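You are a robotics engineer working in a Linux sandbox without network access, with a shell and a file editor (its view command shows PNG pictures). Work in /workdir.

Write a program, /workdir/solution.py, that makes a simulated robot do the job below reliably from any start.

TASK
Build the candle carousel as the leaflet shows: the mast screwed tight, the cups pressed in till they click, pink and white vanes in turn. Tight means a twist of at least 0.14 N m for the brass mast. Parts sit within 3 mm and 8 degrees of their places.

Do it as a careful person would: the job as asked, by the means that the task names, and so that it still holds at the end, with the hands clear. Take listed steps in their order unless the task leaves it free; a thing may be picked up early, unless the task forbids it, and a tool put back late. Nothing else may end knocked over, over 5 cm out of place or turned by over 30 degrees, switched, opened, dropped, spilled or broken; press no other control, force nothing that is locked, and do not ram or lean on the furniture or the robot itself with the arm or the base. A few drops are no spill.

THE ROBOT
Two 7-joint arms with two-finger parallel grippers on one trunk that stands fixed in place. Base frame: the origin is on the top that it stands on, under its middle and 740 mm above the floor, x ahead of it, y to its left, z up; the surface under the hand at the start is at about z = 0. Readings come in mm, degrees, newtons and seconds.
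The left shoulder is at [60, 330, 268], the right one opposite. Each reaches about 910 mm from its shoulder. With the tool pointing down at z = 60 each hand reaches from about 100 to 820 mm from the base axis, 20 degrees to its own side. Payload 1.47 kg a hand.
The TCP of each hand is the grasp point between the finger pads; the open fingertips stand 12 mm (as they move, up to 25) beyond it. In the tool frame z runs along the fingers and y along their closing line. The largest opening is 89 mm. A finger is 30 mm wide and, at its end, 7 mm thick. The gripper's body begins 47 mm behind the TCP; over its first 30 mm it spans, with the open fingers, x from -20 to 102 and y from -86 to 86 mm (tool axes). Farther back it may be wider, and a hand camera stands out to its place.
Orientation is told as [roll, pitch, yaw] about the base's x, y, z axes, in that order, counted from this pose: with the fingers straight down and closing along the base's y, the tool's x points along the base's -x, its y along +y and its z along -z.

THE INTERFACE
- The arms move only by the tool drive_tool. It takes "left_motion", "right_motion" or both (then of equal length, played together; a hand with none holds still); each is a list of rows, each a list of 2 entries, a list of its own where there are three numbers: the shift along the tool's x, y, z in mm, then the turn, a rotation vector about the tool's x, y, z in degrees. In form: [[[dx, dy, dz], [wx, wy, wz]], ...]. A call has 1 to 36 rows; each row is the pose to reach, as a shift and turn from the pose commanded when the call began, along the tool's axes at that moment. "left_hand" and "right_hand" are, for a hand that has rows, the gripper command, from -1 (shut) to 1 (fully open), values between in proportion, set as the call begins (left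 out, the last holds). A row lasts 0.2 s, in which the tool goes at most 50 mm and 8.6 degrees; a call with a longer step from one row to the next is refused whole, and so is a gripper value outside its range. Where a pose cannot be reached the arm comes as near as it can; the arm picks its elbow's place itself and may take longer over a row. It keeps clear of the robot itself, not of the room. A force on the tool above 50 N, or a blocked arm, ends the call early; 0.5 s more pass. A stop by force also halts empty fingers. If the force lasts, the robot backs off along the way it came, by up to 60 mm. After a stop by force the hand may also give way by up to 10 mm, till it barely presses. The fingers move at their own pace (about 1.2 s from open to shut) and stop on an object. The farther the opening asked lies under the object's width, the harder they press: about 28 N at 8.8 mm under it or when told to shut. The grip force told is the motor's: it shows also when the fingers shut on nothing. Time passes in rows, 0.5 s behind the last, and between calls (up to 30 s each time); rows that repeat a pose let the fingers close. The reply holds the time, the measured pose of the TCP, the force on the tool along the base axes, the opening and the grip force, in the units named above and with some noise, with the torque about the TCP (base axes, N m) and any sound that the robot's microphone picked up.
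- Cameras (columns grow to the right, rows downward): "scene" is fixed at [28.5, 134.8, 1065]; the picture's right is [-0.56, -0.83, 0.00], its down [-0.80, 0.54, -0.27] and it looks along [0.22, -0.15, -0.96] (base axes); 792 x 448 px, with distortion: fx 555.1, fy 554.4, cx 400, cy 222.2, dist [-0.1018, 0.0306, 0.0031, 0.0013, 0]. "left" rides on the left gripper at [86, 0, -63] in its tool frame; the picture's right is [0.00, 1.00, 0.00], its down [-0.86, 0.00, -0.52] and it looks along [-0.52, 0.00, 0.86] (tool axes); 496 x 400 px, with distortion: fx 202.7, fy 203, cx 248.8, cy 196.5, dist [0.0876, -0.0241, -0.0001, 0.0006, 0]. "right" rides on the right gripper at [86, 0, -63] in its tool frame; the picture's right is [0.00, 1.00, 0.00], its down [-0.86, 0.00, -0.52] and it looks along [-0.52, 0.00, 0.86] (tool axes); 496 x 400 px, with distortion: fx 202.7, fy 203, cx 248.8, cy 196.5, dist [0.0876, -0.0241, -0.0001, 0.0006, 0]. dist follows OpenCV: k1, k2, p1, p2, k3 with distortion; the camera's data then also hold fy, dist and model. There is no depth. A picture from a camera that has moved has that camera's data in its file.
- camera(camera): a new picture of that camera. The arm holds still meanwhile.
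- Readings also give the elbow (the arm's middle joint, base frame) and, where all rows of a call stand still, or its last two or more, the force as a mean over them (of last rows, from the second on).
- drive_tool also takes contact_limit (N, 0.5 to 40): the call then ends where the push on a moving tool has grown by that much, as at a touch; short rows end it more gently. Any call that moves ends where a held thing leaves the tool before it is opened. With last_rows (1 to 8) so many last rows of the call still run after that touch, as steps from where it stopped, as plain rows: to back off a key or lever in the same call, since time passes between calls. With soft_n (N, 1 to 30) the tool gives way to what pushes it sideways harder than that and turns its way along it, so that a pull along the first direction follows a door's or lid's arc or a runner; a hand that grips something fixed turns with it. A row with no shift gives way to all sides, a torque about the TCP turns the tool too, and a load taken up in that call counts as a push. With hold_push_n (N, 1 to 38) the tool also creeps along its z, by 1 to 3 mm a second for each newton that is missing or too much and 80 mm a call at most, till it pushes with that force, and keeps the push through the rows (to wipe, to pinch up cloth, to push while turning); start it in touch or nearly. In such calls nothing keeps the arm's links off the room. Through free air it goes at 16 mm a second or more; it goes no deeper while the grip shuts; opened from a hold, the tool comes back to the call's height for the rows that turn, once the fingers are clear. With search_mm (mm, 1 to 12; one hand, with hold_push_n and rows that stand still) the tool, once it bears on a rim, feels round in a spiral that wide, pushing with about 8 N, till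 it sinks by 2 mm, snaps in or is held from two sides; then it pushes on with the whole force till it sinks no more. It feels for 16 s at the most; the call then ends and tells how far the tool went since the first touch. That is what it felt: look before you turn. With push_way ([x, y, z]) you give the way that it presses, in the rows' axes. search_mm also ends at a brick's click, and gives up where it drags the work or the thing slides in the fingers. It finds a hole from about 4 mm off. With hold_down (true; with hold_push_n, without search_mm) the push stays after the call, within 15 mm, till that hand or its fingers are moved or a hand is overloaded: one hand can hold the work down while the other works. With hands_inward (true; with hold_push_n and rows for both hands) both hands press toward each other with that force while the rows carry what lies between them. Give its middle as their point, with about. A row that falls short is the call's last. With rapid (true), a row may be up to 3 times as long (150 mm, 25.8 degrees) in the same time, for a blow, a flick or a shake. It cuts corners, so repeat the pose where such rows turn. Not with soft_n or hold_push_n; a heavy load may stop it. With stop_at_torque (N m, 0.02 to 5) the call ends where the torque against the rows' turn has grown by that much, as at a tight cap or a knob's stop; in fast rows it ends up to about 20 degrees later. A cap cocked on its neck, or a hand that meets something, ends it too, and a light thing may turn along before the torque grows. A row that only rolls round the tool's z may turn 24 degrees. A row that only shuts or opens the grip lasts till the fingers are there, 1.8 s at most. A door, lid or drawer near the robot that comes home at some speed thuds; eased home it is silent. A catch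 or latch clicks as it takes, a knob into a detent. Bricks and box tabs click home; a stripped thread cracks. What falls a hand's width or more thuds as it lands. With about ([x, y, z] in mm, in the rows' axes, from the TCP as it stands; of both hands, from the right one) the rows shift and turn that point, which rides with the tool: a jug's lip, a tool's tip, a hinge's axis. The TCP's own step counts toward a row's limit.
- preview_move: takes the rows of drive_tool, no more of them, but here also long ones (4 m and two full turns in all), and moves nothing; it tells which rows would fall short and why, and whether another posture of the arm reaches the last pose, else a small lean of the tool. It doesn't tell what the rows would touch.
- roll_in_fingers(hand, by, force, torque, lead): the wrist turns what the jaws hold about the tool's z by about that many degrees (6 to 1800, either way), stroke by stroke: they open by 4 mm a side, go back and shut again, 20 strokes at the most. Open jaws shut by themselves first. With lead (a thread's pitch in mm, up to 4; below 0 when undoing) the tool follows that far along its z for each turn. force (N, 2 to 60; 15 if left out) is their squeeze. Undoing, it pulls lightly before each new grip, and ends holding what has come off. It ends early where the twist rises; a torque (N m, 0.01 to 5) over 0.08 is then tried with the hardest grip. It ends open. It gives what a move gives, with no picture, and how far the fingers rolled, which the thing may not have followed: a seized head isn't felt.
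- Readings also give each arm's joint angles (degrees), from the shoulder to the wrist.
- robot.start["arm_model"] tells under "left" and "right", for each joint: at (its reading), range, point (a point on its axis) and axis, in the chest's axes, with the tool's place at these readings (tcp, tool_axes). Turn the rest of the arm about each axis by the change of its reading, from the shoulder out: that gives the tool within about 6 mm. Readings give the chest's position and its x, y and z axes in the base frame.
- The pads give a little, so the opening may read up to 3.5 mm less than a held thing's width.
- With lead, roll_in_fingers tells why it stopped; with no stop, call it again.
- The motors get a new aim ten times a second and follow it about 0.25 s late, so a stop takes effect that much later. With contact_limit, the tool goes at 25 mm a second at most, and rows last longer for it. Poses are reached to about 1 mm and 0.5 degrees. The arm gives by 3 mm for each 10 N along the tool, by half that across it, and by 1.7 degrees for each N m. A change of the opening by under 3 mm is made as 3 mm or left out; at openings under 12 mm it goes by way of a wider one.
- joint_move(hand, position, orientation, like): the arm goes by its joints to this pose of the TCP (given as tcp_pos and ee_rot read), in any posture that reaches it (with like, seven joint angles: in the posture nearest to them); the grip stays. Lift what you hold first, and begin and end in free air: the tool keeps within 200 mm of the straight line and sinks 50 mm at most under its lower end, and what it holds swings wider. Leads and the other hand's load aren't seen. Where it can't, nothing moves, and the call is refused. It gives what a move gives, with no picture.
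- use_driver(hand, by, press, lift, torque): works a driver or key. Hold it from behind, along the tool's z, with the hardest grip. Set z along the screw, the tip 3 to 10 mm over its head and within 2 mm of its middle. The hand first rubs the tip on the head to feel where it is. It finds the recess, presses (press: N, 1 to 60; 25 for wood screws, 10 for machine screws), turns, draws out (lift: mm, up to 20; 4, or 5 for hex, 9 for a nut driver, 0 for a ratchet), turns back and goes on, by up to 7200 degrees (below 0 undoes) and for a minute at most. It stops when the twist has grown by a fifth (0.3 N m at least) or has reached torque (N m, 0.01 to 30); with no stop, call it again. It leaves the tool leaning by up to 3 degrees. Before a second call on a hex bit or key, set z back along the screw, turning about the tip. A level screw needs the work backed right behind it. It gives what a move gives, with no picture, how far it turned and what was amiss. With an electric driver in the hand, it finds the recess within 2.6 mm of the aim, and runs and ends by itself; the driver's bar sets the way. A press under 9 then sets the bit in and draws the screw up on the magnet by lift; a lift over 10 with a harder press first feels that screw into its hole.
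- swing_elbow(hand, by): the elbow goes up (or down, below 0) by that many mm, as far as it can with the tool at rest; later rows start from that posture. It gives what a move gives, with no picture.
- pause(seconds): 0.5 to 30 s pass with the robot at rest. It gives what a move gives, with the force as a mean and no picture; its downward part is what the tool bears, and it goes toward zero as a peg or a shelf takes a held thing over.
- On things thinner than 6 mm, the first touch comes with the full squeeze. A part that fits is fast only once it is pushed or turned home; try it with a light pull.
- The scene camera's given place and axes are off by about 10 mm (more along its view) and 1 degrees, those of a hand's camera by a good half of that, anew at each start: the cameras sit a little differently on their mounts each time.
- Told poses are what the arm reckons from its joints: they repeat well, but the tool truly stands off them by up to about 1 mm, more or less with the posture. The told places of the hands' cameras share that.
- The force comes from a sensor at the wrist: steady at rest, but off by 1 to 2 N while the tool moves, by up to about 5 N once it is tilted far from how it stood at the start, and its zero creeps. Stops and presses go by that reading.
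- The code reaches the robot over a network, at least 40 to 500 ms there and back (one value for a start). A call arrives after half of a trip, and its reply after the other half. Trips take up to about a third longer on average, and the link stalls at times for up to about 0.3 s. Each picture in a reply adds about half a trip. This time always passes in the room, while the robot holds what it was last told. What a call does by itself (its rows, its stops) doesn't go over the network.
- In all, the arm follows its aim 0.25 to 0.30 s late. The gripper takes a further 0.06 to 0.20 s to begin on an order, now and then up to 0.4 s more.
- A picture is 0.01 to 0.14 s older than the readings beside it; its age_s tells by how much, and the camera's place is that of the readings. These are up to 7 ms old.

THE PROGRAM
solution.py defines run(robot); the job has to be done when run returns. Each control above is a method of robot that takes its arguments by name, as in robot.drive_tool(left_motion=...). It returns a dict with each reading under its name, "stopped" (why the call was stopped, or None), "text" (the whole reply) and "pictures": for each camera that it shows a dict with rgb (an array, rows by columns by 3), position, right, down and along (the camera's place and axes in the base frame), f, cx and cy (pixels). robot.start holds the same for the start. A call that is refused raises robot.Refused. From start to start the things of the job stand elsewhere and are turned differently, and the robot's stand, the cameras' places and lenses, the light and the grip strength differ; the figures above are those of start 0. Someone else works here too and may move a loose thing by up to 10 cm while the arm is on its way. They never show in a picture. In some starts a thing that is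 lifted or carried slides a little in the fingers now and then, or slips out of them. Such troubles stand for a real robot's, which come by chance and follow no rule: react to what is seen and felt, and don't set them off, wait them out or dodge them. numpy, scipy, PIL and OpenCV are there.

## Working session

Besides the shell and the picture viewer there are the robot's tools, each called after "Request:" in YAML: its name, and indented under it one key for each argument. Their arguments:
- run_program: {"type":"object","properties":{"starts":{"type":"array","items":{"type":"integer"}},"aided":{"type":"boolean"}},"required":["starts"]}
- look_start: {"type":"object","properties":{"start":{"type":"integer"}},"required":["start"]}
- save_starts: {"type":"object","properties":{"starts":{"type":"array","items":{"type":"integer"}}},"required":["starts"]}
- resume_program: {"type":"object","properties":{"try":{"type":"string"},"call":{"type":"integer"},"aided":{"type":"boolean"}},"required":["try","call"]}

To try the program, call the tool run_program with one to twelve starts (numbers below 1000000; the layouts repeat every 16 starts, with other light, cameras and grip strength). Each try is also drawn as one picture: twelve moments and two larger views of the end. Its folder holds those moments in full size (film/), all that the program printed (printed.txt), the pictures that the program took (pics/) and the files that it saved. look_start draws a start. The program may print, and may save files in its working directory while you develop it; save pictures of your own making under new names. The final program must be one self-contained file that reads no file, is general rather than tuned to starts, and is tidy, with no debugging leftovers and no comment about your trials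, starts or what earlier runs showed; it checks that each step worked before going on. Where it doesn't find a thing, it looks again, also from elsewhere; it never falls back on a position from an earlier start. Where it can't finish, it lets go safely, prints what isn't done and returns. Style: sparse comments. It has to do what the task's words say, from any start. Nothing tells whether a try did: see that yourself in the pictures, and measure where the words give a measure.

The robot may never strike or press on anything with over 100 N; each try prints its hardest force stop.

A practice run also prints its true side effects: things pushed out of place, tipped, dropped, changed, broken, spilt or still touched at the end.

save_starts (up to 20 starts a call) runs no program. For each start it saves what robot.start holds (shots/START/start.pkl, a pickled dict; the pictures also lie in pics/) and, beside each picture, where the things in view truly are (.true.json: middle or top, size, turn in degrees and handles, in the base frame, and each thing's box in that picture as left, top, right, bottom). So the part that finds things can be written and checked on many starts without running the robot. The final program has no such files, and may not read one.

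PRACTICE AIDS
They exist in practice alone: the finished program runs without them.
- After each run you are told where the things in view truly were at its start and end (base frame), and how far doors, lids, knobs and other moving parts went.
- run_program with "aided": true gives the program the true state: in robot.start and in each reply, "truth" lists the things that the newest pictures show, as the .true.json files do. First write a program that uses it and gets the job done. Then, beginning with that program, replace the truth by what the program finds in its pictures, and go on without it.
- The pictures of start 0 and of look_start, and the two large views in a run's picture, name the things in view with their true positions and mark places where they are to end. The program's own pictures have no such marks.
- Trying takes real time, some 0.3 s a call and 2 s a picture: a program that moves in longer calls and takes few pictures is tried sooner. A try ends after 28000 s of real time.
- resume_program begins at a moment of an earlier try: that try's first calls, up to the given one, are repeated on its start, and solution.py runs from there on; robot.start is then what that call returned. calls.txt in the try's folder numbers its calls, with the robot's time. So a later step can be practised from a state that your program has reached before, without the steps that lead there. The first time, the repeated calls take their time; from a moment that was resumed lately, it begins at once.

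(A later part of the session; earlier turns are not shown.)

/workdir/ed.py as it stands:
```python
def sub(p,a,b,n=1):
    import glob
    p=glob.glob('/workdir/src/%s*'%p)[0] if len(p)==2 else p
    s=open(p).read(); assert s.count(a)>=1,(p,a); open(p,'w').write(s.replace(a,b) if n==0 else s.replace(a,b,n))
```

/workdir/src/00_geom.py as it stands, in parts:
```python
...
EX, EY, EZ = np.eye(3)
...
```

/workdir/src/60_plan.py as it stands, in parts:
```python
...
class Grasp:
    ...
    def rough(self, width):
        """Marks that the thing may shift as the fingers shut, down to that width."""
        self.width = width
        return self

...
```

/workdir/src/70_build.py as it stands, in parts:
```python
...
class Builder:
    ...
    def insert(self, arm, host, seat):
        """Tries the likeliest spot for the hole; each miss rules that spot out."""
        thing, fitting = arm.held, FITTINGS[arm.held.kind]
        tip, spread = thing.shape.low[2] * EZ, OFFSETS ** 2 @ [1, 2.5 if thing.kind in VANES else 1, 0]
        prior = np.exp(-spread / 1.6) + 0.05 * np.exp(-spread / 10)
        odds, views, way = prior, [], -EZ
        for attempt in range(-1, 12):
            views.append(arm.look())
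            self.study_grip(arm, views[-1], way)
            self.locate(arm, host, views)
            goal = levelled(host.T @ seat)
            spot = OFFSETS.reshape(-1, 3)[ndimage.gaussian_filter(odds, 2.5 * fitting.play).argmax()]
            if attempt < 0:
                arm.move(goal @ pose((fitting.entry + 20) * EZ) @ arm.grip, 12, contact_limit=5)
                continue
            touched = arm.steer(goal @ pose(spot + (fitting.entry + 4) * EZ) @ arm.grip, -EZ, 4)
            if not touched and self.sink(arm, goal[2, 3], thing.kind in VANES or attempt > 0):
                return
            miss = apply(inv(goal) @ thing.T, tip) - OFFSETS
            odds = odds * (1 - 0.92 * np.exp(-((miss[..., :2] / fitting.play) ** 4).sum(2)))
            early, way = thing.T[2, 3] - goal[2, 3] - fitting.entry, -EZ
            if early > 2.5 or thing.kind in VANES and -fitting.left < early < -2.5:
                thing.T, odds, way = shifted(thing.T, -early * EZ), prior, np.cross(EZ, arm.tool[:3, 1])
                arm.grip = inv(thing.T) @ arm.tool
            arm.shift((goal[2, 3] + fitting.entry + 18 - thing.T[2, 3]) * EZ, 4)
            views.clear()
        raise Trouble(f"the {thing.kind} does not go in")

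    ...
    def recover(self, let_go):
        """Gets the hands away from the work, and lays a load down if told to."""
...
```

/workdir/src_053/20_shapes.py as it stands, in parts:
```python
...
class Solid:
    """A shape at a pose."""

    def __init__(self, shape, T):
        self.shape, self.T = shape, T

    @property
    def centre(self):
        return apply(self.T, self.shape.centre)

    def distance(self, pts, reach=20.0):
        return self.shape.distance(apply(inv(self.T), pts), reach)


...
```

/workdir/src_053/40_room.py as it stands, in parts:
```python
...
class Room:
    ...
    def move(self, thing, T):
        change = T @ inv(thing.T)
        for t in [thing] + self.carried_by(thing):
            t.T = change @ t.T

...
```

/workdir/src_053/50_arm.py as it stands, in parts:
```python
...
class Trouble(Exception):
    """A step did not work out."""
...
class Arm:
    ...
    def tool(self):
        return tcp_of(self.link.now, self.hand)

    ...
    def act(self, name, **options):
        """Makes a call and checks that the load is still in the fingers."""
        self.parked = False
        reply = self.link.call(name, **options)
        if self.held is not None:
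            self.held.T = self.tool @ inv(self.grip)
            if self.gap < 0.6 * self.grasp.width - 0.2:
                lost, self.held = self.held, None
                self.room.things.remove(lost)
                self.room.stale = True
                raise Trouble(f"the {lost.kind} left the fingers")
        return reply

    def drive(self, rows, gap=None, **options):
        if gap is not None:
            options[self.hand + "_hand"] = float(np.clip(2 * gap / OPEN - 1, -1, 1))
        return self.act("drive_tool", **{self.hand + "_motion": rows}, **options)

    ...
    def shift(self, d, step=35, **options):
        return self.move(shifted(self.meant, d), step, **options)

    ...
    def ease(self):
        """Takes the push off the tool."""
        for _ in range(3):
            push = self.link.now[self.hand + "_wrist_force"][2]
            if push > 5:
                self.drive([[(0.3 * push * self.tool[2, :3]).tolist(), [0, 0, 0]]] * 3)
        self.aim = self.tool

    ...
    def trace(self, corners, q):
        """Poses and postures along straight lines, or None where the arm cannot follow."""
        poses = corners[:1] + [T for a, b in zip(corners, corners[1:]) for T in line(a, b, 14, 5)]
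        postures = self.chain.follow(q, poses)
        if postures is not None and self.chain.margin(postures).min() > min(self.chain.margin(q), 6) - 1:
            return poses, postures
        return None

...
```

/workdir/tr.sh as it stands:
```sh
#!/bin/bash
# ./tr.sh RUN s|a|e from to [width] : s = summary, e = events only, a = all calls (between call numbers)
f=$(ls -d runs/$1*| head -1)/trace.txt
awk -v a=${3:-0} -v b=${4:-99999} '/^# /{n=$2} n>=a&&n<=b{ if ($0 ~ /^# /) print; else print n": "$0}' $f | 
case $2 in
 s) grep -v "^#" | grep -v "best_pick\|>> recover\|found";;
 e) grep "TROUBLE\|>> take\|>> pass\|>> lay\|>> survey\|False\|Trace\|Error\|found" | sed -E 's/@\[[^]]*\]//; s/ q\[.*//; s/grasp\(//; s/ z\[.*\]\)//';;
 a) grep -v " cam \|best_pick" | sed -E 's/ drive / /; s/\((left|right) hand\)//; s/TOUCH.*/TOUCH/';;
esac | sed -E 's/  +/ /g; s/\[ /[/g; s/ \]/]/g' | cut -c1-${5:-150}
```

```bash
cd /workdir && python - <<'E'
import glob,re,collections
C=collections.defaultdict(collections.Counter)
for f in sorted(glob.glob('runs/04[5-9]*/trace.txt')+glob.glob('runs/05[0-4]*/trace.txt')):
    k=0;q=[]
    for l in open(f):
        if l.startswith('>> put'): k=0;q=[]
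        m=re.match(r'\s+grip .* q([\d.]+)',l)
        if m: q.append(float(m[1]))
        m=re.match(r'\s+sink (\w+( vane)?) .* (IN|miss)',l)
        if m:
            k+=1
            if m[3]=='IN':
                C[m[1].split()[-1]][k]+=1
                if k>3 or max(q)<0.25: print(f[5:17],m[1],k,q)
        if 'does not go in' in l: print(f[5:17],l.strip(),max(q))
for k,v in C.items(): print(k,sorted(v.items()))
E
cat src/30_vision.py | sed -n 150,303p
```

```text
045_start12/ white vane 2 [0.07, 0.0, 0.0]
045_start14/ white vane 1 [0.18, 0.09]
049_start16/ white vane 1 [0.1, 0.02]
049_start16/ white vane 1 [0.04, 0.03]
049_start17/ white vane 1 [0.21, 0.03]
049_start28/ white vane 1 [0.0, 0.0]
052_start18/ !! TROUBLE in put the white vane does not go in 0.0
052_start18/ !! TROUBLE in put the white vane does not go in 0.0
052_start18/ !! TROUBLE in put the white vane does not go in 0.0
052_start18/ white vane 1 [0.01, 0.03]
052_start19/ white vane 1 [0.0, 0.0]
052_start20/ white vane 1 [0.1, 0.07]
053_start22/ white vane 1 [0.11, 0.0]
053_start33/ white vane 1 [0.19, 0.23]
053_start33/ white vane 2 [0.07, 0.02, 0.02]
053_start33/ white vane 1 [0.06, 0.01]
054_start34/ white vane 1 [0.19, 0.07]
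054_start37/ white vane 1 [0.16, 0.08]
mast [(1, 19)]
deck [(1, 19)]
cup [(1, 75), (2, 5)]
candle [(1, 57), (2, 11)]
hub [(1, 15), (2, 1)]
vane [(1, 90), (2, 7), (3, 2)]

def outline(view, shape, T):
    """Points of the shape's silhouette and marks, with outward picture normals and colours."""
    loops = []
    facing = np.dot(T[:3, 2], unit(view.camera[:3, 3] - T[:3, 3])) > 0.45
    for vertices, colour in [(p.vertices, p.colour) for p in shape.pieces] + [(m, "mark") for m in shape.marks if facing]:
        flat, depth = view.flatten(apply(T, vertices))
        if depth.min() > 10:
            order = cv2.convexHull(flat.astype(np.float32), returnPoints=False)[:, 0]
            corners = flat[order] * view.focal[0]
            sides = np.roll(corners, -1, 0) - corners
            loops.append((vertices[order], depth[order], corners, sides, unit(sides[:, ::-1] * [1, -1]), colour))
    found = [(np.zeros((0, 3)), np.zeros((0, 2)), np.zeros(0, "U8"))]
    for loop in loops:
        vertices, depth, corners, sides, normals, colour = loop
        if colour is None:
            continue
        run = np.concatenate([[0], np.cumsum(np.linalg.norm(sides, axis=1))])
        at = np.arange(0.9, run[-1], max(2.0, run[-1] / 260))
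        i = np.searchsorted(run, at) - 1
        j, s = (i + 1) % len(corners), (at - run[i]) / (run[i + 1] - run[i])
        spots = corners[i] + s[:, None] * sides[i] + 1.2 * normals[i]
        free = np.ones(len(at), bool)
        for other in loops:
            if other is not loop and other[5] != "mark":
                above = other[0][:, 2].min() >= vertices[:, 2].max() - 0.01
                if above or colour != "mark":
                    free &= (spots @ other[4].T - (other[2] * other[4]).sum(1)).max(1) > 0
        s = s * depth[i] / (s * depth[i] + (1 - s) * depth[j])
        pts = vertices[i] + s[:, None] * (vertices[j] - vertices[i])
        found.append((pts[free], normals[i][free], np.full(free.sum(), colour, "U8")))
    return [np.concatenate(part) for part in zip(*found)]


def find_edges(view, shape, T, reach):
    """Model points, normals, the pixels where their edges are seen and their weights, and how many were looked for."""
    pts, normals, colours = outline(view, shape, T)
    uv = view.project(apply(T, pts))
    seen = view.shows(uv - 2 * normals) & view.shows(uv + 2.5 * normals)
    pts, normals, colours, uv = pts[seen], normals[seen], colours[seen], uv[seen]
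    if not len(pts):
        return pts, normals, uv, np.zeros(0), 0
    steps = np.arange(-reach - 2, reach + 2.1, 0.5)
    lines = uv[:, None] + steps[:, None] * normals[:, None]
    rgb = sample(view.rgb, lines).astype(np.float32)
    inside = np.zeros(lines.shape[:2], np.float32)
    for colour in set(colours):
        rows = colours == colour
        if colour == "mark":
            inside[rows] = -2.2 * np.log(rgb[rows, :, 0] + 10)
        else:
            inside[rows] = sample(view.score(colour), lines[rows]) / 255
    drop = (inside[:, 1:-7] + inside[:, 2:-6] - inside[:, 6:-2] - inside[:, 7:-1]) / 2
    change = np.linalg.norm(rgb[:, 3:-5] - rgb[:, 5:-3], axis=2)
    if "pale" in colours:  # it may stand before something white
        drop = np.maximum(drop, 0.8 * inside[:, 2:-6] * ramp(change / (rgb[:, 2:-6, 1] + 20), 0.015, 0.07))
    merit = np.minimum(drop, 1) * np.sqrt(change + 2) * (1 - 0.4 * (steps[4:-4] / reach) ** 2)
    best, rows = merit.argmax(1), np.arange(len(pts))
    window = rgb[rows[:, None], best[:, None] + np.arange(9)]
    axis = window[:, :2].mean(1) - window[:, -2:].mean(1)
    slope = np.maximum(((window[:, :-1] - window[:, 1:]) * axis[:, None]).sum(2), 0) ** 2
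    offset = steps[4:-4][best] + slope @ np.arange(-1.75, 2, 0.5) / (slope.sum(1) + 1e-6)
    hit = uv + offset[:, None] * normals
    good = (drop[rows, best] > 0.35) & view.shows(hit + 2 * normals)
    return pts[good], normals[good], hit[good], np.where(colours[good] == "mark", 4.0, 1.0), len(pts)


def pad_edges(view, reach):
    """The edges of the hand's own open fingers."""
    bare = copy.copy(view)
    bare.blind = np.zeros_like(view.blind)
    pts, normals, hit, trust, count = find_edges(bare, SHAPES["pads"], view.tool, reach)
    free = pts[:, 2] > np.where(pts[:, 0] > 0, -2, -19)
    return pts[free], normals[free], hit[free], trust[free], count


class Thing(Solid):
    def __init__(self, kind, T, shape=None):
        super().__init__(shape or SHAPES[kind], T)
        self.kind, self.quality, self.host, self.seat = kind, 0.0, None, None

    def in_hand(self, shift=(0, 0, 0)):
        """A copy to be fitted to close views of the load."""
        return Thing("held " * (self.kind == "white vane") + self.kind, shifted(self.T, shift))

    def covers(self, point):
        return self.distance(point[None])[0] < 6

    def clashes(self, other):
        """Whether both are readings of one and the same thing."""
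        if self.shape.flat != other.shape.flat:
            return False
        return (other.distance(apply(self.T, self.shape.points)) < 2).mean() > 0.2


FIXED = 1e-4
FREE = (30, 30, 30, 25, 25, 25)
UPRIGHT = (30, 30, 30, FIXED, FIXED, 25)
STANDING = (30, 30, FIXED, FIXED, FIXED, 25)
HANGING = (3, 3, FIXED, 0.5, 0.5, 25)


def fit(things, views, loose=FREE, axes=np.eye(3), reaches=(7, 4, 2.5, 2), eyes=()):
    """Moves the things, and the mounts of these eyes, till their outlines lie on the edges seen.

    loose tells how far each may move along and about the given axes (mm and degrees).
    """
    count = 6 * (len(things) + len(eyes))
    stiffness = np.concatenate([np.resize(loose, 6 * len(things)), np.tile([6, 6, 12, 0.7, 0.7, 0.7], len(eyes))]) ** -2.0
    moved = np.zeros(count)
    for reach in reaches:
        edges = [(k, v, find_edges(v, t.shape, t.T, reach)) for k, t in enumerate(things) for v in views]
        edges += [(None, v, pad_edges(v, reach)) for v in views if v.eye in eyes and v.gap > 88]
        for _ in range(3):
            H, g = np.diag(stiffness), stiffness * moved
            for k, view, (pts, normals, hit, trust, _) in edges:
                if not len(pts):
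                    continue
                world, camera = apply(view.tool if k is None else things[k].T, pts), view.camera
                flat, depth = view.flatten(world)
                miss = ((view.pixels(flat) - hit) * normals).sum(1)
                pull = np.column_stack([normals, -(normals * flat).sum(1)]) * (view.focal[0] / depth)[:, None]
                J = np.zeros((len(pts), count))
                if k is not None:
                    outer, up = pull @ camera[:3, :3].T, things[k].T[:3, 2]
                    spin = np.radians(np.cross(world - things[k].centre, outer))
                    if things[k].shape.period <= 90:  # only its marks tell how a round thing is turned
                        spin -= np.outer((spin @ up) * ((trust == 1) | (things[k].shape.period == 0)), up)
                    J[:, 6 * k:6 * k + 6] = np.hstack([outer @ axes, spin @ axes])
                if view.eye in eyes:
                    e = 6 * (len(things) + eyes.index(view.eye))
                    J[:, e:e + 6] = -np.hstack([pull, np.radians(np.cross(apply(inv(camera), world), pull))])
                weight = trust / (1 + (miss / (0.25 * reach)) ** 2)
                H += J.T @ (J * weight[:, None])
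                g += J.T @ (miss * weight)
            step = -np.linalg.solve(H, g)
            moved += step
            for k, thing in enumerate(things):
                d = step[6 * k:6 * k + 6]
                thing.T = pose(thing.centre) @ nudge(np.concatenate([axes @ d[:3], axes @ d[3:]])) @ pose(-thing.centre) @ thing.T
            for k, eye in enumerate(eyes, len(things)):
                eye.fix = eye.fix @ nudge(step[6 * k:6 * k + 6])
    for thing in things:
        thing.quality = support(thing, views)


def support(thing, views, slack=1.0):
    """The share of the outline that lies on an edge of the right colour."""
    hits, total = 0.0, 12.0
    for view in views:
        pts, normals, hit, _, count = find_edges(view, thing.shape, thing.T, 2.5)
        miss = ((view.project(apply(thing.T, pts)) - hit) * normals).sum(1)
        hits, total = hits + np.exp(-0.5 * (miss / slack) ** 2).sum(), total + count
    return hits / total
```

```bash
cd /workdir && grep -h "@@" runs/054_start3[457]/trace.txt; n=$(grep -n "arm was stopped" runs/054_start37/trace.txt | head -1 | cut -d: -f1); sed -n "$((n-7)),$((n+12))p" runs/054_start37/trace.txt | cut -c1-170;  n=$(grep -n "met something" runs/054_start35/trace.txt | head -1 | cut -d: -f1); sed -n "$((n-11)),$((n+1))p" runs/054_start35/trace.txt | cut -c1-170
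```

```text
@@ DROP pink vane at [310.8  55.4  79. ] r397
@@ DROP candle at [351.5 167.8 119.2] r159
@@ DROP pink vane at [406.   82.2 304. ] r60
@@ DROP deck at [451.8 319.4  97.4] r291
@@ DROP candle at [378.9  -8.2  83.6] r57
@@ DROP hub at [354.4  44.1 260.6] r1
@@ DROP pink vane at [295.8  52.6 230.9] r60
@@ DROP pink vane at [296.5  53.3 263.1] r59
# 466 R drive 17 contact=3 t978 [377.   -5.3 113.8] [  0   0 -51] F [0.1 0.2 0.7] g 11.6 stopped in row 5 (right hand): TOUCH as much as 
# 467 R drive 4 hold_pu=6 search_=3 t996 [377.2  -3.7 119.5] [  1   0 -49] F [-0.7 -2.2 11.6] g 5.7 the right tool went since the first touch: [-0.3, 1.4, 5.7]
!! TROUBLE in put the candle left the fingers
>> recover
==== step at call 467 mount a candle cpu 117
>> survey
# 468 R drive 7  t998 [375.3  -5.3 196.7] [  0   0 -50] F [ 0.   0.1 -0.4] g 0.0 stopped in row 3 (right hand): the held thing left the tool;
!! TROUBLE in survey the right arm was stopped: stopped in row 3 (right hand): the held thing left the tool; the commanded pose is now the measured one
>> recover
==== step at call 468 mount a candle cpu 118
>> survey
# 469 R drive 5  t1000 [375.2  -5.3 340.3] [  0   0 -50] F [0.  0.  0.1] g 0.0
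# 470 R joint 0  t1001 [ 490.8 -224.5  367.5] [  0   0 -97] F [0.2 0.2 0.3] g 0.0
# 471 R joint 0  t1004 [ 471.7 -462.2  393.9] [   0    0 -143] F [0.  0.1 0.1] g 0.0
# 472 R joint 0  t1006 [ 331.3 -649.5  419.8] [  0   0 170] F [0.2 0.1 0.2] g 0.0
# 473 L drive 2 left_ha=1.0 t1008 [330.5 649.3 419.9] [   0    0 -170] F [0.2 0.3 0.7] g 88.8
# 474 L drive 10  t1011 [455.5 636.  275.8] [   0   15 -109] F [ 1.  -0.1  0.6] g 88.8
# 475 cam l 81
# 476 L drive 6  t1014 [430.2 444.6 275.7] [   0   15 -135] F [ 1.2 -0.1  0.5] g 88.8
# 477 cam l 82
# 974 R joint 0  t1956 [ 358.4 -472.7  382.3] [  12  -14 -173] F [-0.1  0.1  1.2] g 14.0
# 975 R joint 0  t1958 [ 320.1 -365.8  356.1] [  32  -20 -159] F [-0.1  0.2  1. ] g 14.0
# 976 R joint 0  t1960 [ 290.4 -310.7  339.9] [  54  -16 -142] F [-0.2  0.   1. ] g 14.0
# 977 R drive 6  t1962 [ 276.6 -325.4  170.1] [  54  -16 -143] F [0.1 0.3 1.2] g 14.0
# 978 R drive 4  t1963 [ 277.2 -324.5   67.8] [  54  -16 -143] F [0.  0.2 1.2] g 14.0
# 979 cam r 183
   track white vane@[ 332.8 -347.9    8.4] t66 y-127 q0.42 True TRUE [ 0.2  2.9 -0.4] t73 y-128
# 980 R drive 4 contact=5 t1966 [ 286.2 -345.    48.9] [  57  -14 -143] F [0.1 0.3 1.2] g 14.0
# 981 R drive 2 contact=5 t1967 [ 285.9 -347.1   47.4] [  57  -14 -142] F [0.1 0.1 1.2] g 14.0
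# 982 R drive 2 contact=5 t1968 [ 287.4 -348.1   46.4] [  57  -14 -142] F [0.  0.1 1. ] g 14.0
# 983 R drive 8 contact=4 t1970 [ 293.8 -359.8   38.9] [  56  -14 -142] F [ 0.  -0.2  3.2] g 14.0 stopped in row 6 (right hand): TOUCH as much as 
!! TROUBLE in take the fingers met something beside the white vane
>> recover
```

```bash
cd /workdir && python - <<'E'
from ed import sub
sub('50','''            if self.gap < 0.6 * self.grasp.width - 0.2:
                lost, self.held = self.held, None
''','''            if 0.9 < self.gap < 0.6 * self.grasp.width - 0.2:
                self.grasp = copy.copy(self.grasp).rough(self.gap)
                raise Trouble(f"the {self.held.kind} has slid in the fingers")
            if self.gap < 0.6 * self.grasp.width - 0.2:
                lost, self.held = self.held, None
''')
sub('50','''    @property
    def meant(self):''','''    @property
    def push(self):
        """The upward force on the tool."""
        return self.link.now[self.hand + "_wrist_force"][2]

    @property
    def meant(self):''')
sub('50','''            push = self.link.now[self.hand + "_wrist_force"][2]
            if push > 5:
                self.drive([[(0.3 * push * self.tool[2, :3]).tolist(), [0, 0, 0]]] * 3)''','''            if self.push > 5:
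                self.drive([[(0.3 * self.push * self.tool[2, :3]).tolist(), [0, 0, 0]]] * 3)''')
sub('70','''        odds, views, way = prior, [], -EZ
        for attempt in range(-1, 12):''','''        odds, views, way, unloaded = prior, [], -EZ, arm.push
        for attempt in range(-1, 6):''')
sub('70','''            arm.shift((goal[2, 3] + fitting.entry + 18 - thing.T[2, 3]) * EZ, 4)
            views.clear()
        raise''','''            low = arm.tool
            arm.shift((goal[2, 3] + fitting.entry + 18 - thing.T[2, 3]) * EZ, 4)
            if arm.push < unloaded - 2.3:  # it was in after all, and lifts the base
                arm.move(low, 2, contact_limit=5)
                return
            views.clear()
        self.recover(let_go=True)
        raise''')
E
python - <<'E'
import glob,re
import numpy as np
# wrist force just after lifts following a miss, against the force at the start of the insertion
for f in sorted(glob.glob('/workdir/runs/04[5-9]*/trace.txt')+glob.glob('/workdir/runs/05[0-4]*/trace.txt')):
    L=open(f).read().split('\n'); fz=None; out=[]; state=0
    for l in L:
        m=re.search(r'^# .* F \[(.*?)\]',l)
        if m:
            last=float(m[1].split()[2])
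        if l.startswith('>> put'): state=1
        if l.startswith('   grip') and state==1: u=last; state=2
        if 'sink' in l and 'miss' in l: state=3
        if l.startswith('   grip') and state==3: out.append(round(last-u,1)); state=2
    if out: print(f[14:26],out)
E
```

```text
045_start12/ [-0.2, -0.2, 0.0, -0.2, 0.0]
045_start14/ [-0.2]
045_start15/ [-0.1]
049_start17/ [-0.2, -0.4]
049_start28/ [-0.1, -0.6]
051_start45/ [-0.4]
052_start18/ [-0.1, -0.2, -0.4, -0.3, -0.6, -0.4, -0.4, -0.5, -0.4, -0.3, -0.3, -0.4, -0.3, 0.2, 0.0, -0.2, 0.1, -0.1, 0.2, 0.1, 0.0, -0.1, 0.2, 0.2, -0.2, 0.0, 0.0, -0.3, -0.4, -0.5, -0.5, -0.4, -0.3, -0.4, -0.6, -0.6, -0.3]
052_start19/ [-0.2, 0.4, 0.3]
052_start20/ [-0.2]
052_start21/ [-0.1]
053_start22/ [-0.3, -0.1, 0.0, 0.4]
053_start23/ [-0.8]
053_start33/ [-0.2, 0.3]
053_start61/ [-0.1]
054_start34/ [0.1]
054_start35/ [-0.2, -0.2]
054_start36/ [-3.3]
054_start37/ [-0.2, -0.1]
```

```bash
cd /workdir && sed -i 's/unloaded - 2.3:/unloaded - 2:/' src/70_build.py && ./mk.sh "{'drops':0.017,'cap':2600,'maxdrops':7}"
```

```text
(no output)
```

Request:
run_program:
  starts: [38,39,40,41,42,43]
  aided: true

```text
start 38: the program ran to its end; ended at 2460 s after 1301 calls; force stops 0; side effects: none; picture: runs/055_start38/film.png
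truly, at the start (base frame, mm): carousel base middle [362.0, 33.0, 17.0], turned -87.0 degrees; toadstool deck middle [444.0, 311.0, 28.0], turned -89.0 degrees; red chime candle middle [342.0, 331.0, 39.0], turned -89.0 degrees; red chime candle middle [343.0, 291.0, 39.0], turned -89.0 degrees; red chime candle middle [344.0, 251.0, 39.0], turned -89.0 degrees; red chime candle middle [344.0, 211.0, 39.0], turned -89.0 degrees; rotor hub middle [199.0, -251.0, 34.0], turned -175.0 degrees; pink vane middle [326.0, -202.0, 24.0], turned -136.0 degrees; white vane middle [483.0, -320.0, 14.0], turned -56.0 degrees; pink vane middle [241.0, -6.0, 8.0], turned 82.0 degrees; white vane middle [205.0, -128.0, 14.0], turned 161.0 degrees; pink vane middle [312.0, -355.0, 18.0], turned -17.0 degrees; white vane middle [501.0, -19.0, 8.0], turned 79.0 degrees; brass mast middle [452.0, 223.0, 92.0], turned -89.0 degrees; brass candle cup middle [248.0, 432.0, 13.0], turned 147.0 degrees; brass candle cup middle [182.0, 89.0, 13.0], turned 166.0 degrees
truly, at the end (base frame, mm): carousel base middle [362.0, 37.0, 17.0], turned -73.0 degrees; toadstool deck middle [362.0, 37.0, 68.0], turned -163.0 degrees; red chime candle middle [389.0, 88.0, 62.0], turned -62.0 degrees; red chime candle middle [414.0, 10.0, 62.0], turned -147.0 degrees; red chime candle middle [311.0, 63.0, 62.0], turned -90.0 degrees; red chime candle middle [335.0, -15.0, 62.0], turned -79.0 degrees; rotor hub middle [362.0, 38.0, 192.0], turned -168.0 degrees; pink vane middle [422.0, 51.0, 202.0], turned 12.0 degrees; white vane middle [381.0, 96.0, 201.0], turned 72.0 degrees; pink vane middle [322.0, 83.0, 202.0], turned 133.0 degrees; white vane middle [303.0, 25.0, 204.0], turned -167.0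 degrees; pink vane middle [345.0, -20.0, 206.0], turned -107.0 degrees; white vane middle [403.0, -7.0, 204.0], turned -48.0 degrees; brass mast middle [362.0, 37.0, 102.0], turned 125.0 degrees; brass candle cup middle [413.0, 10.0, 26.0], turned -56.0 degrees; brass candle cup middle [335.0, -15.0, 26.0], turned -132.0 degrees
Setback: the cup left the fingers.
Setback: the fingers did not close on the cup.
Setback: the pink vane left the fingers.
Setback: the pink vane left the fingers.
The carousel is built.
calls 1301 pics 248 cpu 326 left 0

start 39: the program ran to its end; ended at 2757 s after 1436 calls; force stops 0; side effects: none; picture: runs/055_start39/film.png
truly, at the start (base frame, mm): carousel base middle [348.0, -89.0, 17.0], turned -85.0 degrees; toadstool deck middle [451.0, 224.0, 28.0], turned -84.0 degrees; red chime candle middle [347.0, 235.0, 39.0], turned -84.0 degrees; red chime candle middle [352.0, 195.0, 39.0], turned -84.0 degrees; red chime candle middle [356.0, 156.0, 39.0], turned -84.0 degrees; red chime candle middle [360.0, 116.0, 39.0], turned -84.0 degrees; rotor hub middle [206.0, -267.0, 46.0], turned -51.0 degrees; pink vane middle [500.0, -150.0, 8.0], turned 6.0 degrees; white vane middle [510.0, 5.0, 8.0], turned 52.0 degrees; pink vane middle [537.0, -338.0, 8.0], turned -145.0 degrees; white vane middle [205.0, -418.0, 21.0], turned -58.0 degrees; pink vane middle [350.0, -451.0, 17.0], turned 74.0 degrees; white vane middle [380.0, -290.0, 24.0], turned -9.0 degrees; brass mast middle [466.0, 137.0, 92.0], turned -84.0 degrees; brass candle cup middle [105.0, 158.0, 13.0], turned -154.0 degrees; brass candle cup middle [95.0, 72.0, 13.0], turned 86.0 degrees
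truly, at the end (base frame, mm): carousel base middle [343.0, -87.0, 17.0], turned -126.0 degrees; toadstool deck middle [343.0, -87.0, 68.0], turned -172.0 degrees; red chime candle middle [286.0, -96.0, 62.0], turned -154.0 degrees; red chime candle middle [352.0, -144.0, 62.0], turned -32.0 degrees; red chime candle middle [335.0, -29.0, 62.0], turned 148.0 degrees; red chime candle middle [401.0, -78.0, 62.0], turned 39.0 degrees; rotor hub middle [343.0, -87.0, 192.0], turned -37.0 degrees; pink vane middle [392.0, -124.0, 202.0], turned -37.0 degrees; white vane middle [295.0, -51.0, 204.0], turned 143.0 degrees; pink vane middle [288.0, -111.0, 202.0], turned -157.0 degrees; white vane middle [336.0, -148.0, 201.0], turned -97.0 degrees; pink vane middle [351.0, -28.0, 205.0], turned 83.0 degrees; white vane middle [399.0, -64.0, 204.0], turned 23.0 degrees; brass mast middle [343.0, -87.0, 102.0], turned -142.0 degrees; brass candle cup middle [286.0, -95.0, 26.0], turned 129.0 degrees; brass candle cup middle [334.0, -29.0, 26.0], turned -35.0 degrees
Setback: the fingers did not close on the cup.
Setback: the cup left the fingers.
Setback: the candle left the fingers.
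Setback: the right arm was stopped: stopped in row 3 (right hand): the held thing left the tool; the commanded pose is now the measured one.
Setback: the pink vane left the fingers.
Setback: the pink vane left the fingers.
Setback: the white vane left the fingers.
The carousel is built.
calls 1436 pics 270 cpu 304 left 0

start 40: the program ran to its end; ended at 2552 s after 1464 calls; force stops 0; side effects: none; picture: runs/055_start40/film.png
truly, at the start (base frame, mm): carousel base middle [380.0, 212.0, 17.0], turned -105.0 degrees; toadstool deck middle [421.0, 502.0, 28.0], turned -89.0 degrees; red chime candle middle [318.0, 521.0, 39.0], turned -89.0 degrees; red chime candle middle [319.0, 481.0, 39.0], turned -89.0 degrees; red chime candle middle [320.0, 441.0, 39.0], turned -89.0 degrees; red chime candle middle [321.0, 401.0, 39.0], turned -89.0 degrees; rotor hub middle [168.0, -57.0, 34.0], turned -48.0 degrees; pink vane middle [522.0, -120.0, 12.0], turned -55.0 degrees; white vane middle [397.0, -13.0, 24.0], turned -98.0 degrees; pink vane middle [317.0, 127.0, 12.0], turned 13.0 degrees; white vane middle [212.0, 51.0, 17.0], turned -62.0 degrees; pink vane middle [319.0, -93.0, 24.0], turned 123.0 degrees; white vane middle [596.0, -8.0, 8.0], turned -34.0 degrees; brass mast middle [429.0, 414.0, 92.0], turned -89.0 degrees; brass candle cup middle [192.0, 279.0, 13.0], turned -85.0 degrees; brass candle cup middle [177.0, 462.0, 13.0], turned -155.0 degrees
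truly, at the end (base frame, mm): carousel base middle [376.0, 215.0, 17.0], turned -144.0 degrees; toadstool deck middle [377.0, 216.0, 68.0], turned -169.0 degrees; red chime candle middle [386.0, 273.0, 62.0], turned 53.0 degrees; red chime candle middle [319.0, 224.0, 62.0], turned -156.0 degrees; red chime candle middle [368.0, 158.0, 62.0], turned -156.0 degrees; rotor hub middle [377.0, 215.0, 192.0], turned 20.0 degrees; pink vane middle [332.0, 255.0, 205.0], turned 138.0 degrees; white vane middle [389.0, 275.0, 204.0], turned 80.0 degrees; pink vane middle [366.0, 156.0, 203.0], turned -101.0 degrees; white vane middle [320.0, 195.0, 205.0], turned -161.0 degrees; pink vane middle [434.0, 236.0, 202.0], turned 20.0 degrees; white vane middle [424.0, 177.0, 202.0], turned -39.0 degrees; brass mast middle [376.0, 215.0, 102.0], turned -37.0 degrees; brass candle cup middle [386.0, 273.0, 26.0], turned -128.0 degrees; brass candle cup middle [319.0, 225.0, 26.0], turned -26.0 degrees; brass candle cup middle [367.0, 158.0, 26.0], turned 170.0 degrees
Setback: the deck left the fingers.
Setback: the cup has been moved.
Setback: the cup left the fingers.
Setback: the candle left the fingers.
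Setback: the candle left the fingers.
Setback: the candle has to be taken afresh.
Setback: the candle has to be taken afresh.
Setback: the left arm fell short.
The carousel is built.
calls 1463 pics 289 cpu 376 left 0

start 41: the program ran to its end; ended at 2624 s after 1312 calls; force stops 0; side effects: none; picture: runs/055_start41/film.png
truly, at the start (base frame, mm): carousel base middle [359.0, 252.0, 17.0], turned -84.0 degrees; toadstool deck middle [176.0, 459.0, 16.0], turned 48.0 degrees; red chime candle middle [352.0, 566.0, 39.0], turned -92.0 degrees; red chime candle middle [351.0, 526.0, 39.0], turned -92.0 degrees; red chime candle middle [349.0, 486.0, 39.0], turned -92.0 degrees; red chime candle middle [348.0, 446.0, 39.0], turned -92.0 degrees; rotor hub middle [127.0, 37.0, 46.0], turned 60.0 degrees; pink vane middle [583.0, -83.0, 8.0], turned -63.0 degrees; white vane middle [282.0, -116.0, 12.0], turned 156.0 degrees; pink vane middle [178.0, -90.0, 24.0], turned 160.0 degrees; white vane middle [191.0, 228.0, 12.0], turned -111.0 degrees; pink vane middle [277.0, -42.0, 24.0], turned 179.0 degrees; white vane middle [433.0, -110.0, 12.0], turned -111.0 degrees; brass mast middle [457.0, 453.0, 92.0], turned -92.0 degrees; brass candle cup middle [203.0, 368.0, 13.0], turned -64.0 degrees; brass candle cup middle [501.0, 198.0, 13.0], turned -166.0 degrees
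truly, at the end (base frame, mm): carousel base middle [360.0, 249.0, 17.0], turned -94.0 degrees; toadstool deck middle [360.0, 250.0, 68.0], turned -79.0 degrees; red chime candle middle [323.0, 294.0, 63.0], turned -22.0 degrees; red chime candle middle [317.0, 212.0, 62.0], turned -131.0 degrees; red chime candle middle [399.0, 206.0, 62.0], turned -21.0 degrees; rotor hub middle [360.0, 250.0, 192.0], turned 169.0 degrees; pink vane middle [300.0, 260.0, 201.0], turned 172.0 degrees; white vane middle [419.0, 238.0, 205.0], turned -11.0 degrees; pink vane middle [379.0, 193.0, 205.0], turned -71.0 degrees; white vane middle [319.0, 204.0, 202.0], turned -131.0 degrees; pink vane middle [399.0, 296.0, 204.0], turned 49.0 degrees; white vane middle [339.0, 307.0, 202.0], turned 109.0 degrees; brass mast middle [360.0, 249.0, 102.0], turned -18.0 degrees; brass candle cup middle [404.0, 287.0, 26.0], turned -48.0 degrees; brass candle cup middle [323.0, 293.0, 27.0], turned 145.0 degrees; brass candle cup middle [317.0, 211.0, 26.0], turned -35.0 degrees
Setback: the cup left the fingers.
Setback: the cup left the fingers.
Setback: the candle does not go in.
Setback: the pink vane left the fingers.
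The carousel is built.
calls 1312 pics 247 cpu 290 left 0

start 42: the program ran to its end; ended at 1912 s after 1047 calls; force stops 0; side effects: none; picture: runs/055_start42/film.png
truly, at the start (base frame, mm): carousel base middle [354.0, 135.0, 17.0], turned -91.0 degrees; toadstool deck middle [449.0, 402.0, 28.0], turned -88.0 degrees; red chime candle middle [346.0, 420.0, 39.0], turned -88.0 degrees; red chime candle middle [347.0, 380.0, 39.0], turned -88.0 degrees; red chime candle middle [349.0, 340.0, 39.0], turned -88.0 degrees; red chime candle middle [351.0, 300.0, 39.0], turned -88.0 degrees; rotor hub middle [177.0, -45.0, 34.0], turned -172.0 degrees; pink vane middle [481.0, 146.0, 8.0], turned -122.0 degrees; white vane middle [467.0, -43.0, 24.0], turned 172.0 degrees; pink vane middle [510.0, -151.0, 17.0], turned 174.0 degrees; white vane middle [353.0, -56.0, 24.0], turned 76.0 degrees; pink vane middle [477.0, 59.0, 8.0], turned -136.0 degrees; white vane middle [351.0, -195.0, 16.0], turned -168.0 degrees; brass mast middle [458.0, 314.0, 92.0], turned -88.0 degrees; brass candle cup middle [345.0, 522.0, 13.0], turned -34.0 degrees; brass candle cup middle [146.0, 469.0, 13.0], turned -163.0 degrees
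truly, at the end (base frame, mm): carousel base middle [351.0, 136.0, 17.0], turned -108.0 degrees; toadstool deck middle [351.0, 136.0, 68.0], turned -138.0 degrees; red chime candle middle [299.0, 110.0, 62.0], turned 141.0 degrees; red chime candle middle [377.0, 84.0, 62.0], turned -115.0 degrees; red chime candle middle [403.0, 162.0, 62.0], turned 18.0 degrees; red chime candle middle [325.0, 188.0, 62.0], turned -93.0 degrees; rotor hub middle [350.0, 137.0, 192.0], turned -12.0 degrees; pink vane middle [309.0, 92.0, 203.0], turned -132.0 degrees; white vane middle [369.0, 79.0, 205.0], turned -72.0 degrees; pink vane middle [409.0, 124.0, 205.0], turned -12.0 degrees; white vane middle [390.0, 182.0, 203.0], turned 48.0 degrees; pink vane middle [331.0, 194.0, 201.0], turned 108.0 degrees; white vane middle [291.0, 149.0, 201.0], turned 169.0 degrees; brass mast middle [351.0, 136.0, 102.0], turned 142.0 degrees; brass candle cup middle [299.0, 110.0, 26.0], turned -100.0 degrees; brass candle cup middle [403.0, 162.0, 26.0], turned 87.0 degrees
Setback: the white vane left the fingers.
The carousel is built.
calls 1047 pics 187 cpu 223 left 0

start 43: the program ran to its end; ended at 2609 s after 1365 calls; force stops 0; side effects: none; picture: runs/055_start43/film.png
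truly, at the start (base frame, mm): carousel base middle [331.0, -81.0, 17.0], turned -94.0 degrees; toadstool deck middle [453.0, 181.0, 28.0], turned -86.0 degrees; red chime candle middle [350.0, 197.0, 39.0], turned -86.0 degrees; red chime candle middle [352.0, 157.0, 39.0], turned -86.0 degrees; red chime candle middle [355.0, 117.0, 39.0], turned -86.0 degrees; red chime candle middle [357.0, 77.0, 39.0], turned -86.0 degrees; rotor hub middle [292.0, -313.0, 46.0], turned 74.0 degrees; pink vane middle [514.0, -350.0, 17.0], turned -177.0 degrees; white vane middle [485.0, -135.0, 8.0], turned 17.0 degrees; pink vane middle [424.0, -337.0, 31.0], turned -90.0 degrees; white vane middle [496.0, -240.0, 15.0], turned 167.0 degrees; pink vane middle [302.0, -410.0, 16.0], turned -98.0 degrees; white vane middle [208.0, -292.0, 8.0], turned 60.0 degrees; brass mast middle [464.0, 94.0, 92.0], turned -86.0 degrees; brass candle cup middle [203.0, 168.0, 13.0], turned 102.0 degrees; brass candle cup middle [204.0, 74.0, 13.0], turned 79.0 degrees
truly, at the end (base frame, mm): carousel base middle [330.0, -78.0, 17.0], turned -110.0 degrees; toadstool deck middle [330.0, -79.0, 68.0], turned -155.0 degrees; red chime candle middle [354.0, -131.0, 62.0], turned -49.0 degrees; red chime candle middle [277.0, -103.0, 62.0], turned -35.0 degrees; red chime candle middle [305.0, -26.0, 62.0], turned 150.0 degrees; rotor hub middle [329.0, -78.0, 192.0], turned 82.0 degrees; pink vane middle [385.0, -55.0, 203.0], turned 22.0 degrees; white vane middle [375.0, -116.0, 205.0], turned -42.0 degrees; pink vane middle [282.0, -40.0, 201.0], turned 142.0 degrees; white vane middle [338.0, -17.0, 201.0], turned 81.0 degrees; pink vane middle [320.0, -137.0, 205.0], turned -98.0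 degrees; white vane middle [273.0, -100.0, 203.0], turned -158.0 degrees; brass mast middle [330.0, -78.0, 102.0], turned -126.0 degrees; brass candle cup middle [354.0, -131.0, 26.0], turned 102.0 degrees; brass candle cup middle [305.0, -26.0, 26.0], turned -52.0 degrees; brass candle cup middle [277.0, -103.0, 26.0], turned -66.0 degrees
Setback: the cup left the fingers.
Setback: the cup left the fingers.
Setback: the cup left the fingers.
Setback: the candle left the fingers.
Setback: the white vane has to be taken afresh.
Setback: the white vane left the fingers.
The carousel is built.
calls 1365 pics 256 cpu 282 left 0
```

```bash
cd /workdir && ./tr.sh 055_start41 s 130 560 130 | grep -v "grip\|in_place\|track base" | head -60; grep -n "snap" runs/055_start41/trace.txt | cut -c1-170
```

```text
142: sink deck aim [-0. -0.] at [-0.4 0.2 0.8] IN cam [0. 1.]
150: ==== step at call 150 mount a cup cpu 45
161: track cup@[501.3 197.5 12.1] t0 y-20 q0.83 True 
161: >> take cup@[501.3 197.5 12.1] t0 y-20 q0.83 choice(3.3 right grasp(w19.4 z[-0. -0. -1.] y[0. 1. 0.]) tilt0 q[50 57 0 62 0 61
164: track cup@[501.4 197.7 12.] t0 y-20 q0.85 True 
172: >> put right choice(0.9 right tilt0 q[58 43 0 84 0 53 79])
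189: sink cup aim [0. 0.] at [-0.4 -0.3 0.3] IN cam [-1. -0.]
196: ==== step at call 196 mount a cup cpu 50
207: track cup@[203.5 367.7 12.7] t0 y-6 q0.68 True TRUE [-0.5 0.3 0.3] t0 y-64
207: >> take cup@[203.5 367.7 12.7] t0 y-6 q0.68 choice(8.5 left grasp(w19.4 z[-0.4 -0.1 -0.9] y[0.3 -1. -0.]) tilt25 q[-12 -19 0 
210: track cup@[203.4 367.6 12.8] t0 y-6 q0.71 True TRUE [-0.4 0.4 0.2] t0 y-64
218: >> put left choice(1.2 left tilt25 q[0 12 0 132 12 59 16])
230: sink cup aim [-0. -0.] at [0.6 0.1 1.9] IN cam [1. 0.]
236: ==== step at call 236 mount a cup cpu 61
244: track cup@[203.4 567.8 13.] t0 y30 q0.75 True 
244: >> take cup@[203.4 567.8 13.] t0 y30 q0.75 choice(4.2 left grasp(w19.4 z[-0. -0. -1.] y[-0. -1. 0.]) tilt0 q[-59 -12 0 168 0 
247: track cup@[203.3 567.7 12.9] t0 y30 q0.75 True 
255: >> put left choice(1.4 left tilt0 q[31 -16 -8 167 -4 28 -144])
267: @@ DROP cup at [314.1 218.1 39.4] r58
269: !! TROUBLE in put the cup left the fingers
272: ==== step at call 272 mount a cup cpu 74
272: >> survey
328: track cup@[314.9 218. 26.5] t0 y22 q0.73 True TRUE [0.1 -1. 0.5] t0 y59
328: >> take cup@[314.9 218. 26.5] t0 y22 q0.73 choice(4.2 left grasp(w19.4 z[-0. -0. -1.] y[-0.3 -1. 0.]) tilt0 q[24 -16 0 167 0 
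334: track cup@[314.9 217.3 27.2] t0 y22 q0.70 True TRUE [0.1 -0.3 -0.2] t0 y59
342: >> put left choice(2.6 left tilt0 q[24 -15 0 167 0 28 48])
348: @@ DROP cup at [314.8 217.6 45.8] r58
350: !! TROUBLE in put the cup left the fingers
353: ==== step at call 353 mount a cup cpu 96
353: >> survey
407: track cup@[314.3 216.7 27.7] t0 y-7 q0.68 True 
407: >> take cup@[314.3 216.7 27.7] t0 y-7 q0.68 choice(4.6 right grasp(w19.4 z[-0. -0. -1.] y[0. 1. 0.]) tilt0 q[65 37 0 94 0 49 
413: track cup@[314.2 216.8 27.5] t0 y-7 q0.69 True 
421: >> put right choice(1.4 right tilt0 q[65 38 0 94 0 49 -4])
433: sink cup aim [-0. 0.] at [-0.3 0.4 2.6] IN cam [-1. 0.]
440: ==== step at call 440 mount a cup cpu 123
450: track cup@[175.3 618.3 13.1] t0 y-14 q0.79 True TRUE [-1.3 0.7 -0.1] t0 y-93
450: >> take cup@[175.3 618.3 13.1] t0 y-14 q0.79 choice(4.0 left grasp(w19.4 z[-0. -0. -1.] y[0.9 -0.5 0.]) tilt0 q[-68 -6 0 161 
453: track cup@[175.4 618.2 13.2] t0 y-14 q0.79 True TRUE [-1.4 0.8 -0.2] t0 y-93
461: >> put left choice(1.5 left tilt0 q[7 -18 0 170 0 28 -74])
475: sink cup aim [0. 0.] at [0. 0.6 2.] IN cam [0. 1.]
480: ==== step at call 480 mount a candle cpu 136
487: track candle@[348. 446.9 42.2] t3 y1 q0.66 True TRUE [0. -0.9 -3.2] t0 y-92
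487: >> take candle@[348. 446.9 42.2] t3 y1 q0.66 choice(0.5 left grasp(w13 z[-0. -0. -1.] y[0.5 -0.9 0.]) tilt3 q[-21 -13 0 162 -
495: track candle@[347.9 445.5 43.] t0 y1 q0.58 True TRUE [0.1 0.5 -4.] t0 y-92
503: >> put left choice(0.0 left tilt0 q[20 -8 0 151 0 37 118])
509: track cup@[396.9 208.3 26.] t0 y158 q0.55 True 
511: track cup@[397.1 208.5 26.] t0 y158 q0.69 True 
519: sink candle aim [0. -0.] at [-0.7 -0.1 1.4] IN cam [1. 1.]
528: ==== step at call 528 mount a candle cpu 141
535: track candle@[349.7 485.4 43.] t0 y9 q0.68 True TRUE [-0.7 0.6 -4.] t0 y-92
535: >> take candle@[349.7 485.4 43.] t0 y9 q0.68 choice(0.4 left grasp(w13 z[-0. -0. -1.] y[-0.5 -0.9 0.]) tilt0 q[-28 -9 0 157 0
539: track candle@[349.7 485.5 43.] t0 y9 q0.66 True TRUE [-0.7 0.5 -4.] t0 y-92
547: >> put left choice(0.0 left tilt0 q[7 -9 0 152 0 37 -105])
549: track cup@[405.3 290.4 26.] t0 y8 q0.64 True TRUE [-0.3 -0.4 0.] t0 y-50
551: track cup@[405.6 290.5 26.] t0 y8 q0.73 True TRUE [-0.6 -0.5 0.] t0 y-50
559: sink candle aim [0. 0.] at [0.9 -0.7 1.2] IN cam [1. -1.]
240:# 190 R drive 6 hold_pu=26 t480 [397.3 208.7  49.7] [  0   0 159] F [ -7.6 -12.6  24.6] g 19.2 heard: snap
294:# 231 L drive 6 hold_pu=26 t561 [411.  293.1  53. ] [   0  -25 -156] F [-4.4  3.9 24.3] g 18.4 heard: snap
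560:# 434 R drive 6 hold_pu=26 t965 [315.1 218.1  50.1] [   0    0 -111] F [ -5.4 -12.   25. ] g 18.4 heard: snap
615:# 476 L drive 6 hold_pu=26 t1048 [323.6 298.9  50.1] [ 0  0 98] F [-12.4   1.2  27.7] g 18.8 heard: snap
```

```bash
cd /workdir && n=$(grep -n "arm was stopped" runs/055_start39/trace.txt | head -1 | cut -d: -f1); sed -n "$((n-9)),$((n))p" runs/055_start39/trace.txt | cut -c1-170; for r in 055_start39 055_start40 053_start33; do echo $r; grep -E "track base|roll_|stop_at" runs/$r/trace.txt | head -9 | sed -E 's/track base@.*TRUE/base/; s/ F \[.*g [0-9.]+//' | cut -c1-200; done
```

```text
# 635 R drive 2 contact=5 t1283 [286.7 -95.7 119.8] [  0   0 158] F [-1.  -0.2  0.8] g 12.9
@@ DROP candle at [286.6 -95.8  92.4] r57
# 636 R drive 3 right_h=-0.44 t1285 [286.7 -95.7 119.8] [  0   0 158] F [-0.9 -0.2  0.9] g 24.8
# 637 R drive 3 right_h=-1 t1287 [287.2 -94.9 122.1] [  0   0 158] F [-1.3 -0.2  5.4] g 0.0
!! TROUBLE in put the candle left the fingers
>> recover
==== step at call 637 mount a candle cpu 145
>> survey
# 638 R drive 7  t1289 [286.5 -95.5 194.3] [  0   0 158] F [-1.1 -0.2  0.3] g 0.0 stopped in row 3 (right hand): the held thing left the tool;
!! TROUBLE in survey the right arm was stopped: stopped in row 3 (right hand): the held thing left the tool; the commanded pose is now the measured one
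055_start39
   base [-1.1 -1.3 -0.5] t0 y-85
   base [-1.  -1.5 -0.5] t0 y-85
# 83 L roll_ 0 by=1800 force=16 torque=0.05 lead=1.0 t226 [346.3 -86.7 144.8] [  0   0 -66] fingers rolled: 1210.0 strokes: 7
# 84 L roll_ 0 by=1800 force=16 torque=0.05 lead=1.0 t261 [343.6 -85.9 143.6] [ 0  0 95] fingers rolled: 250.0 strokes: 4 stopped: the twist at the wrist rose to the torque asked for
   base [-0.6 -0.5 -0.5] t0 y-127
   base [ 0.6  0.8 -0.5] t0 y-127
# 111 R drive 30 hold_pu=10 stop_at=0.22 t316 [349.7 -80.1  55.7] [   0  -38 -141] stopped in row 15 (right hand): the torque grew by the amoun
   base [-0.2  0.  -0.5] t0 y-127
   base [-0.2  0.  -0.5] t0 y-127
055_start40
   base [-0.6 -0.3 -0.5] t0 y-105
   base [-0.7 -0.3 -0.5] t0 y-105
# 92 L roll_ 0 by=1800 force=16 torque=0.05 lead=1.0 t218 [376.7 212.4 145.5] [0 1 5] fingers rolled: 1060.0 strokes: 7
# 93 L roll_ 0 by=1800 force=16 torque=0.05 lead=1.0 t257 [375.8 215.4 145.2] [ 0  1 14] fingers rolled: 376.0 strokes: 4 stopped: the twist at the wrist rose to the torque asked for
   base [-1.7 -1.1 -0.5] t0 y-144
   base [-0.7 -1.2 -0.5] t0 y-144
# 113 L drive 30 hold_pu=10 stop_at=0.22 t289 [377.  206.4  55.6] [  0 -38  98] stopped in row 14 (left hand): the torque grew by the amount
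   base [-1.1 -0.8 -0.5] t0 y-143
   base [-1.3 -1.4 -0.5] t0 y-143
053_start33
   base [ 1.  -0.4 -0.5] t0 y-88
   base [ 0.9 -0.4 -0.5] t0 y-88
# 80 R roll_ 0 by=1800 force=16 torque=0.05 lead=1.0 t222 [332.4  59.  145.6] [ 0  1 82] fingers rolled: 1060.0 strokes: 7
# 81 R roll_ 0 by=1800 force=16 torque=0.05 lead=1.0 t269 [332.2  59.7 143.5] [  0  -1 -89] fingers rolled: 388.0 strokes: 5 stopped: the twist at the wrist rose to the torque asked for
   base [ 0.9 -0.6 -0.5] t0 y-122
   base [ 1.1 -0.2 -0.5] t0 y-122
# 101 R drive 30 hold_pu=10 stop_at=0.22 t308 [338.9  64.5  55.9] [   0  -38 -136] stopped in row 15 (right hand): the torque grew by the amoun
   base [ 0.8  0.  -0.5] t0 y-122
   base [ 0.4  0.6 -0.5] t0 y-122
```

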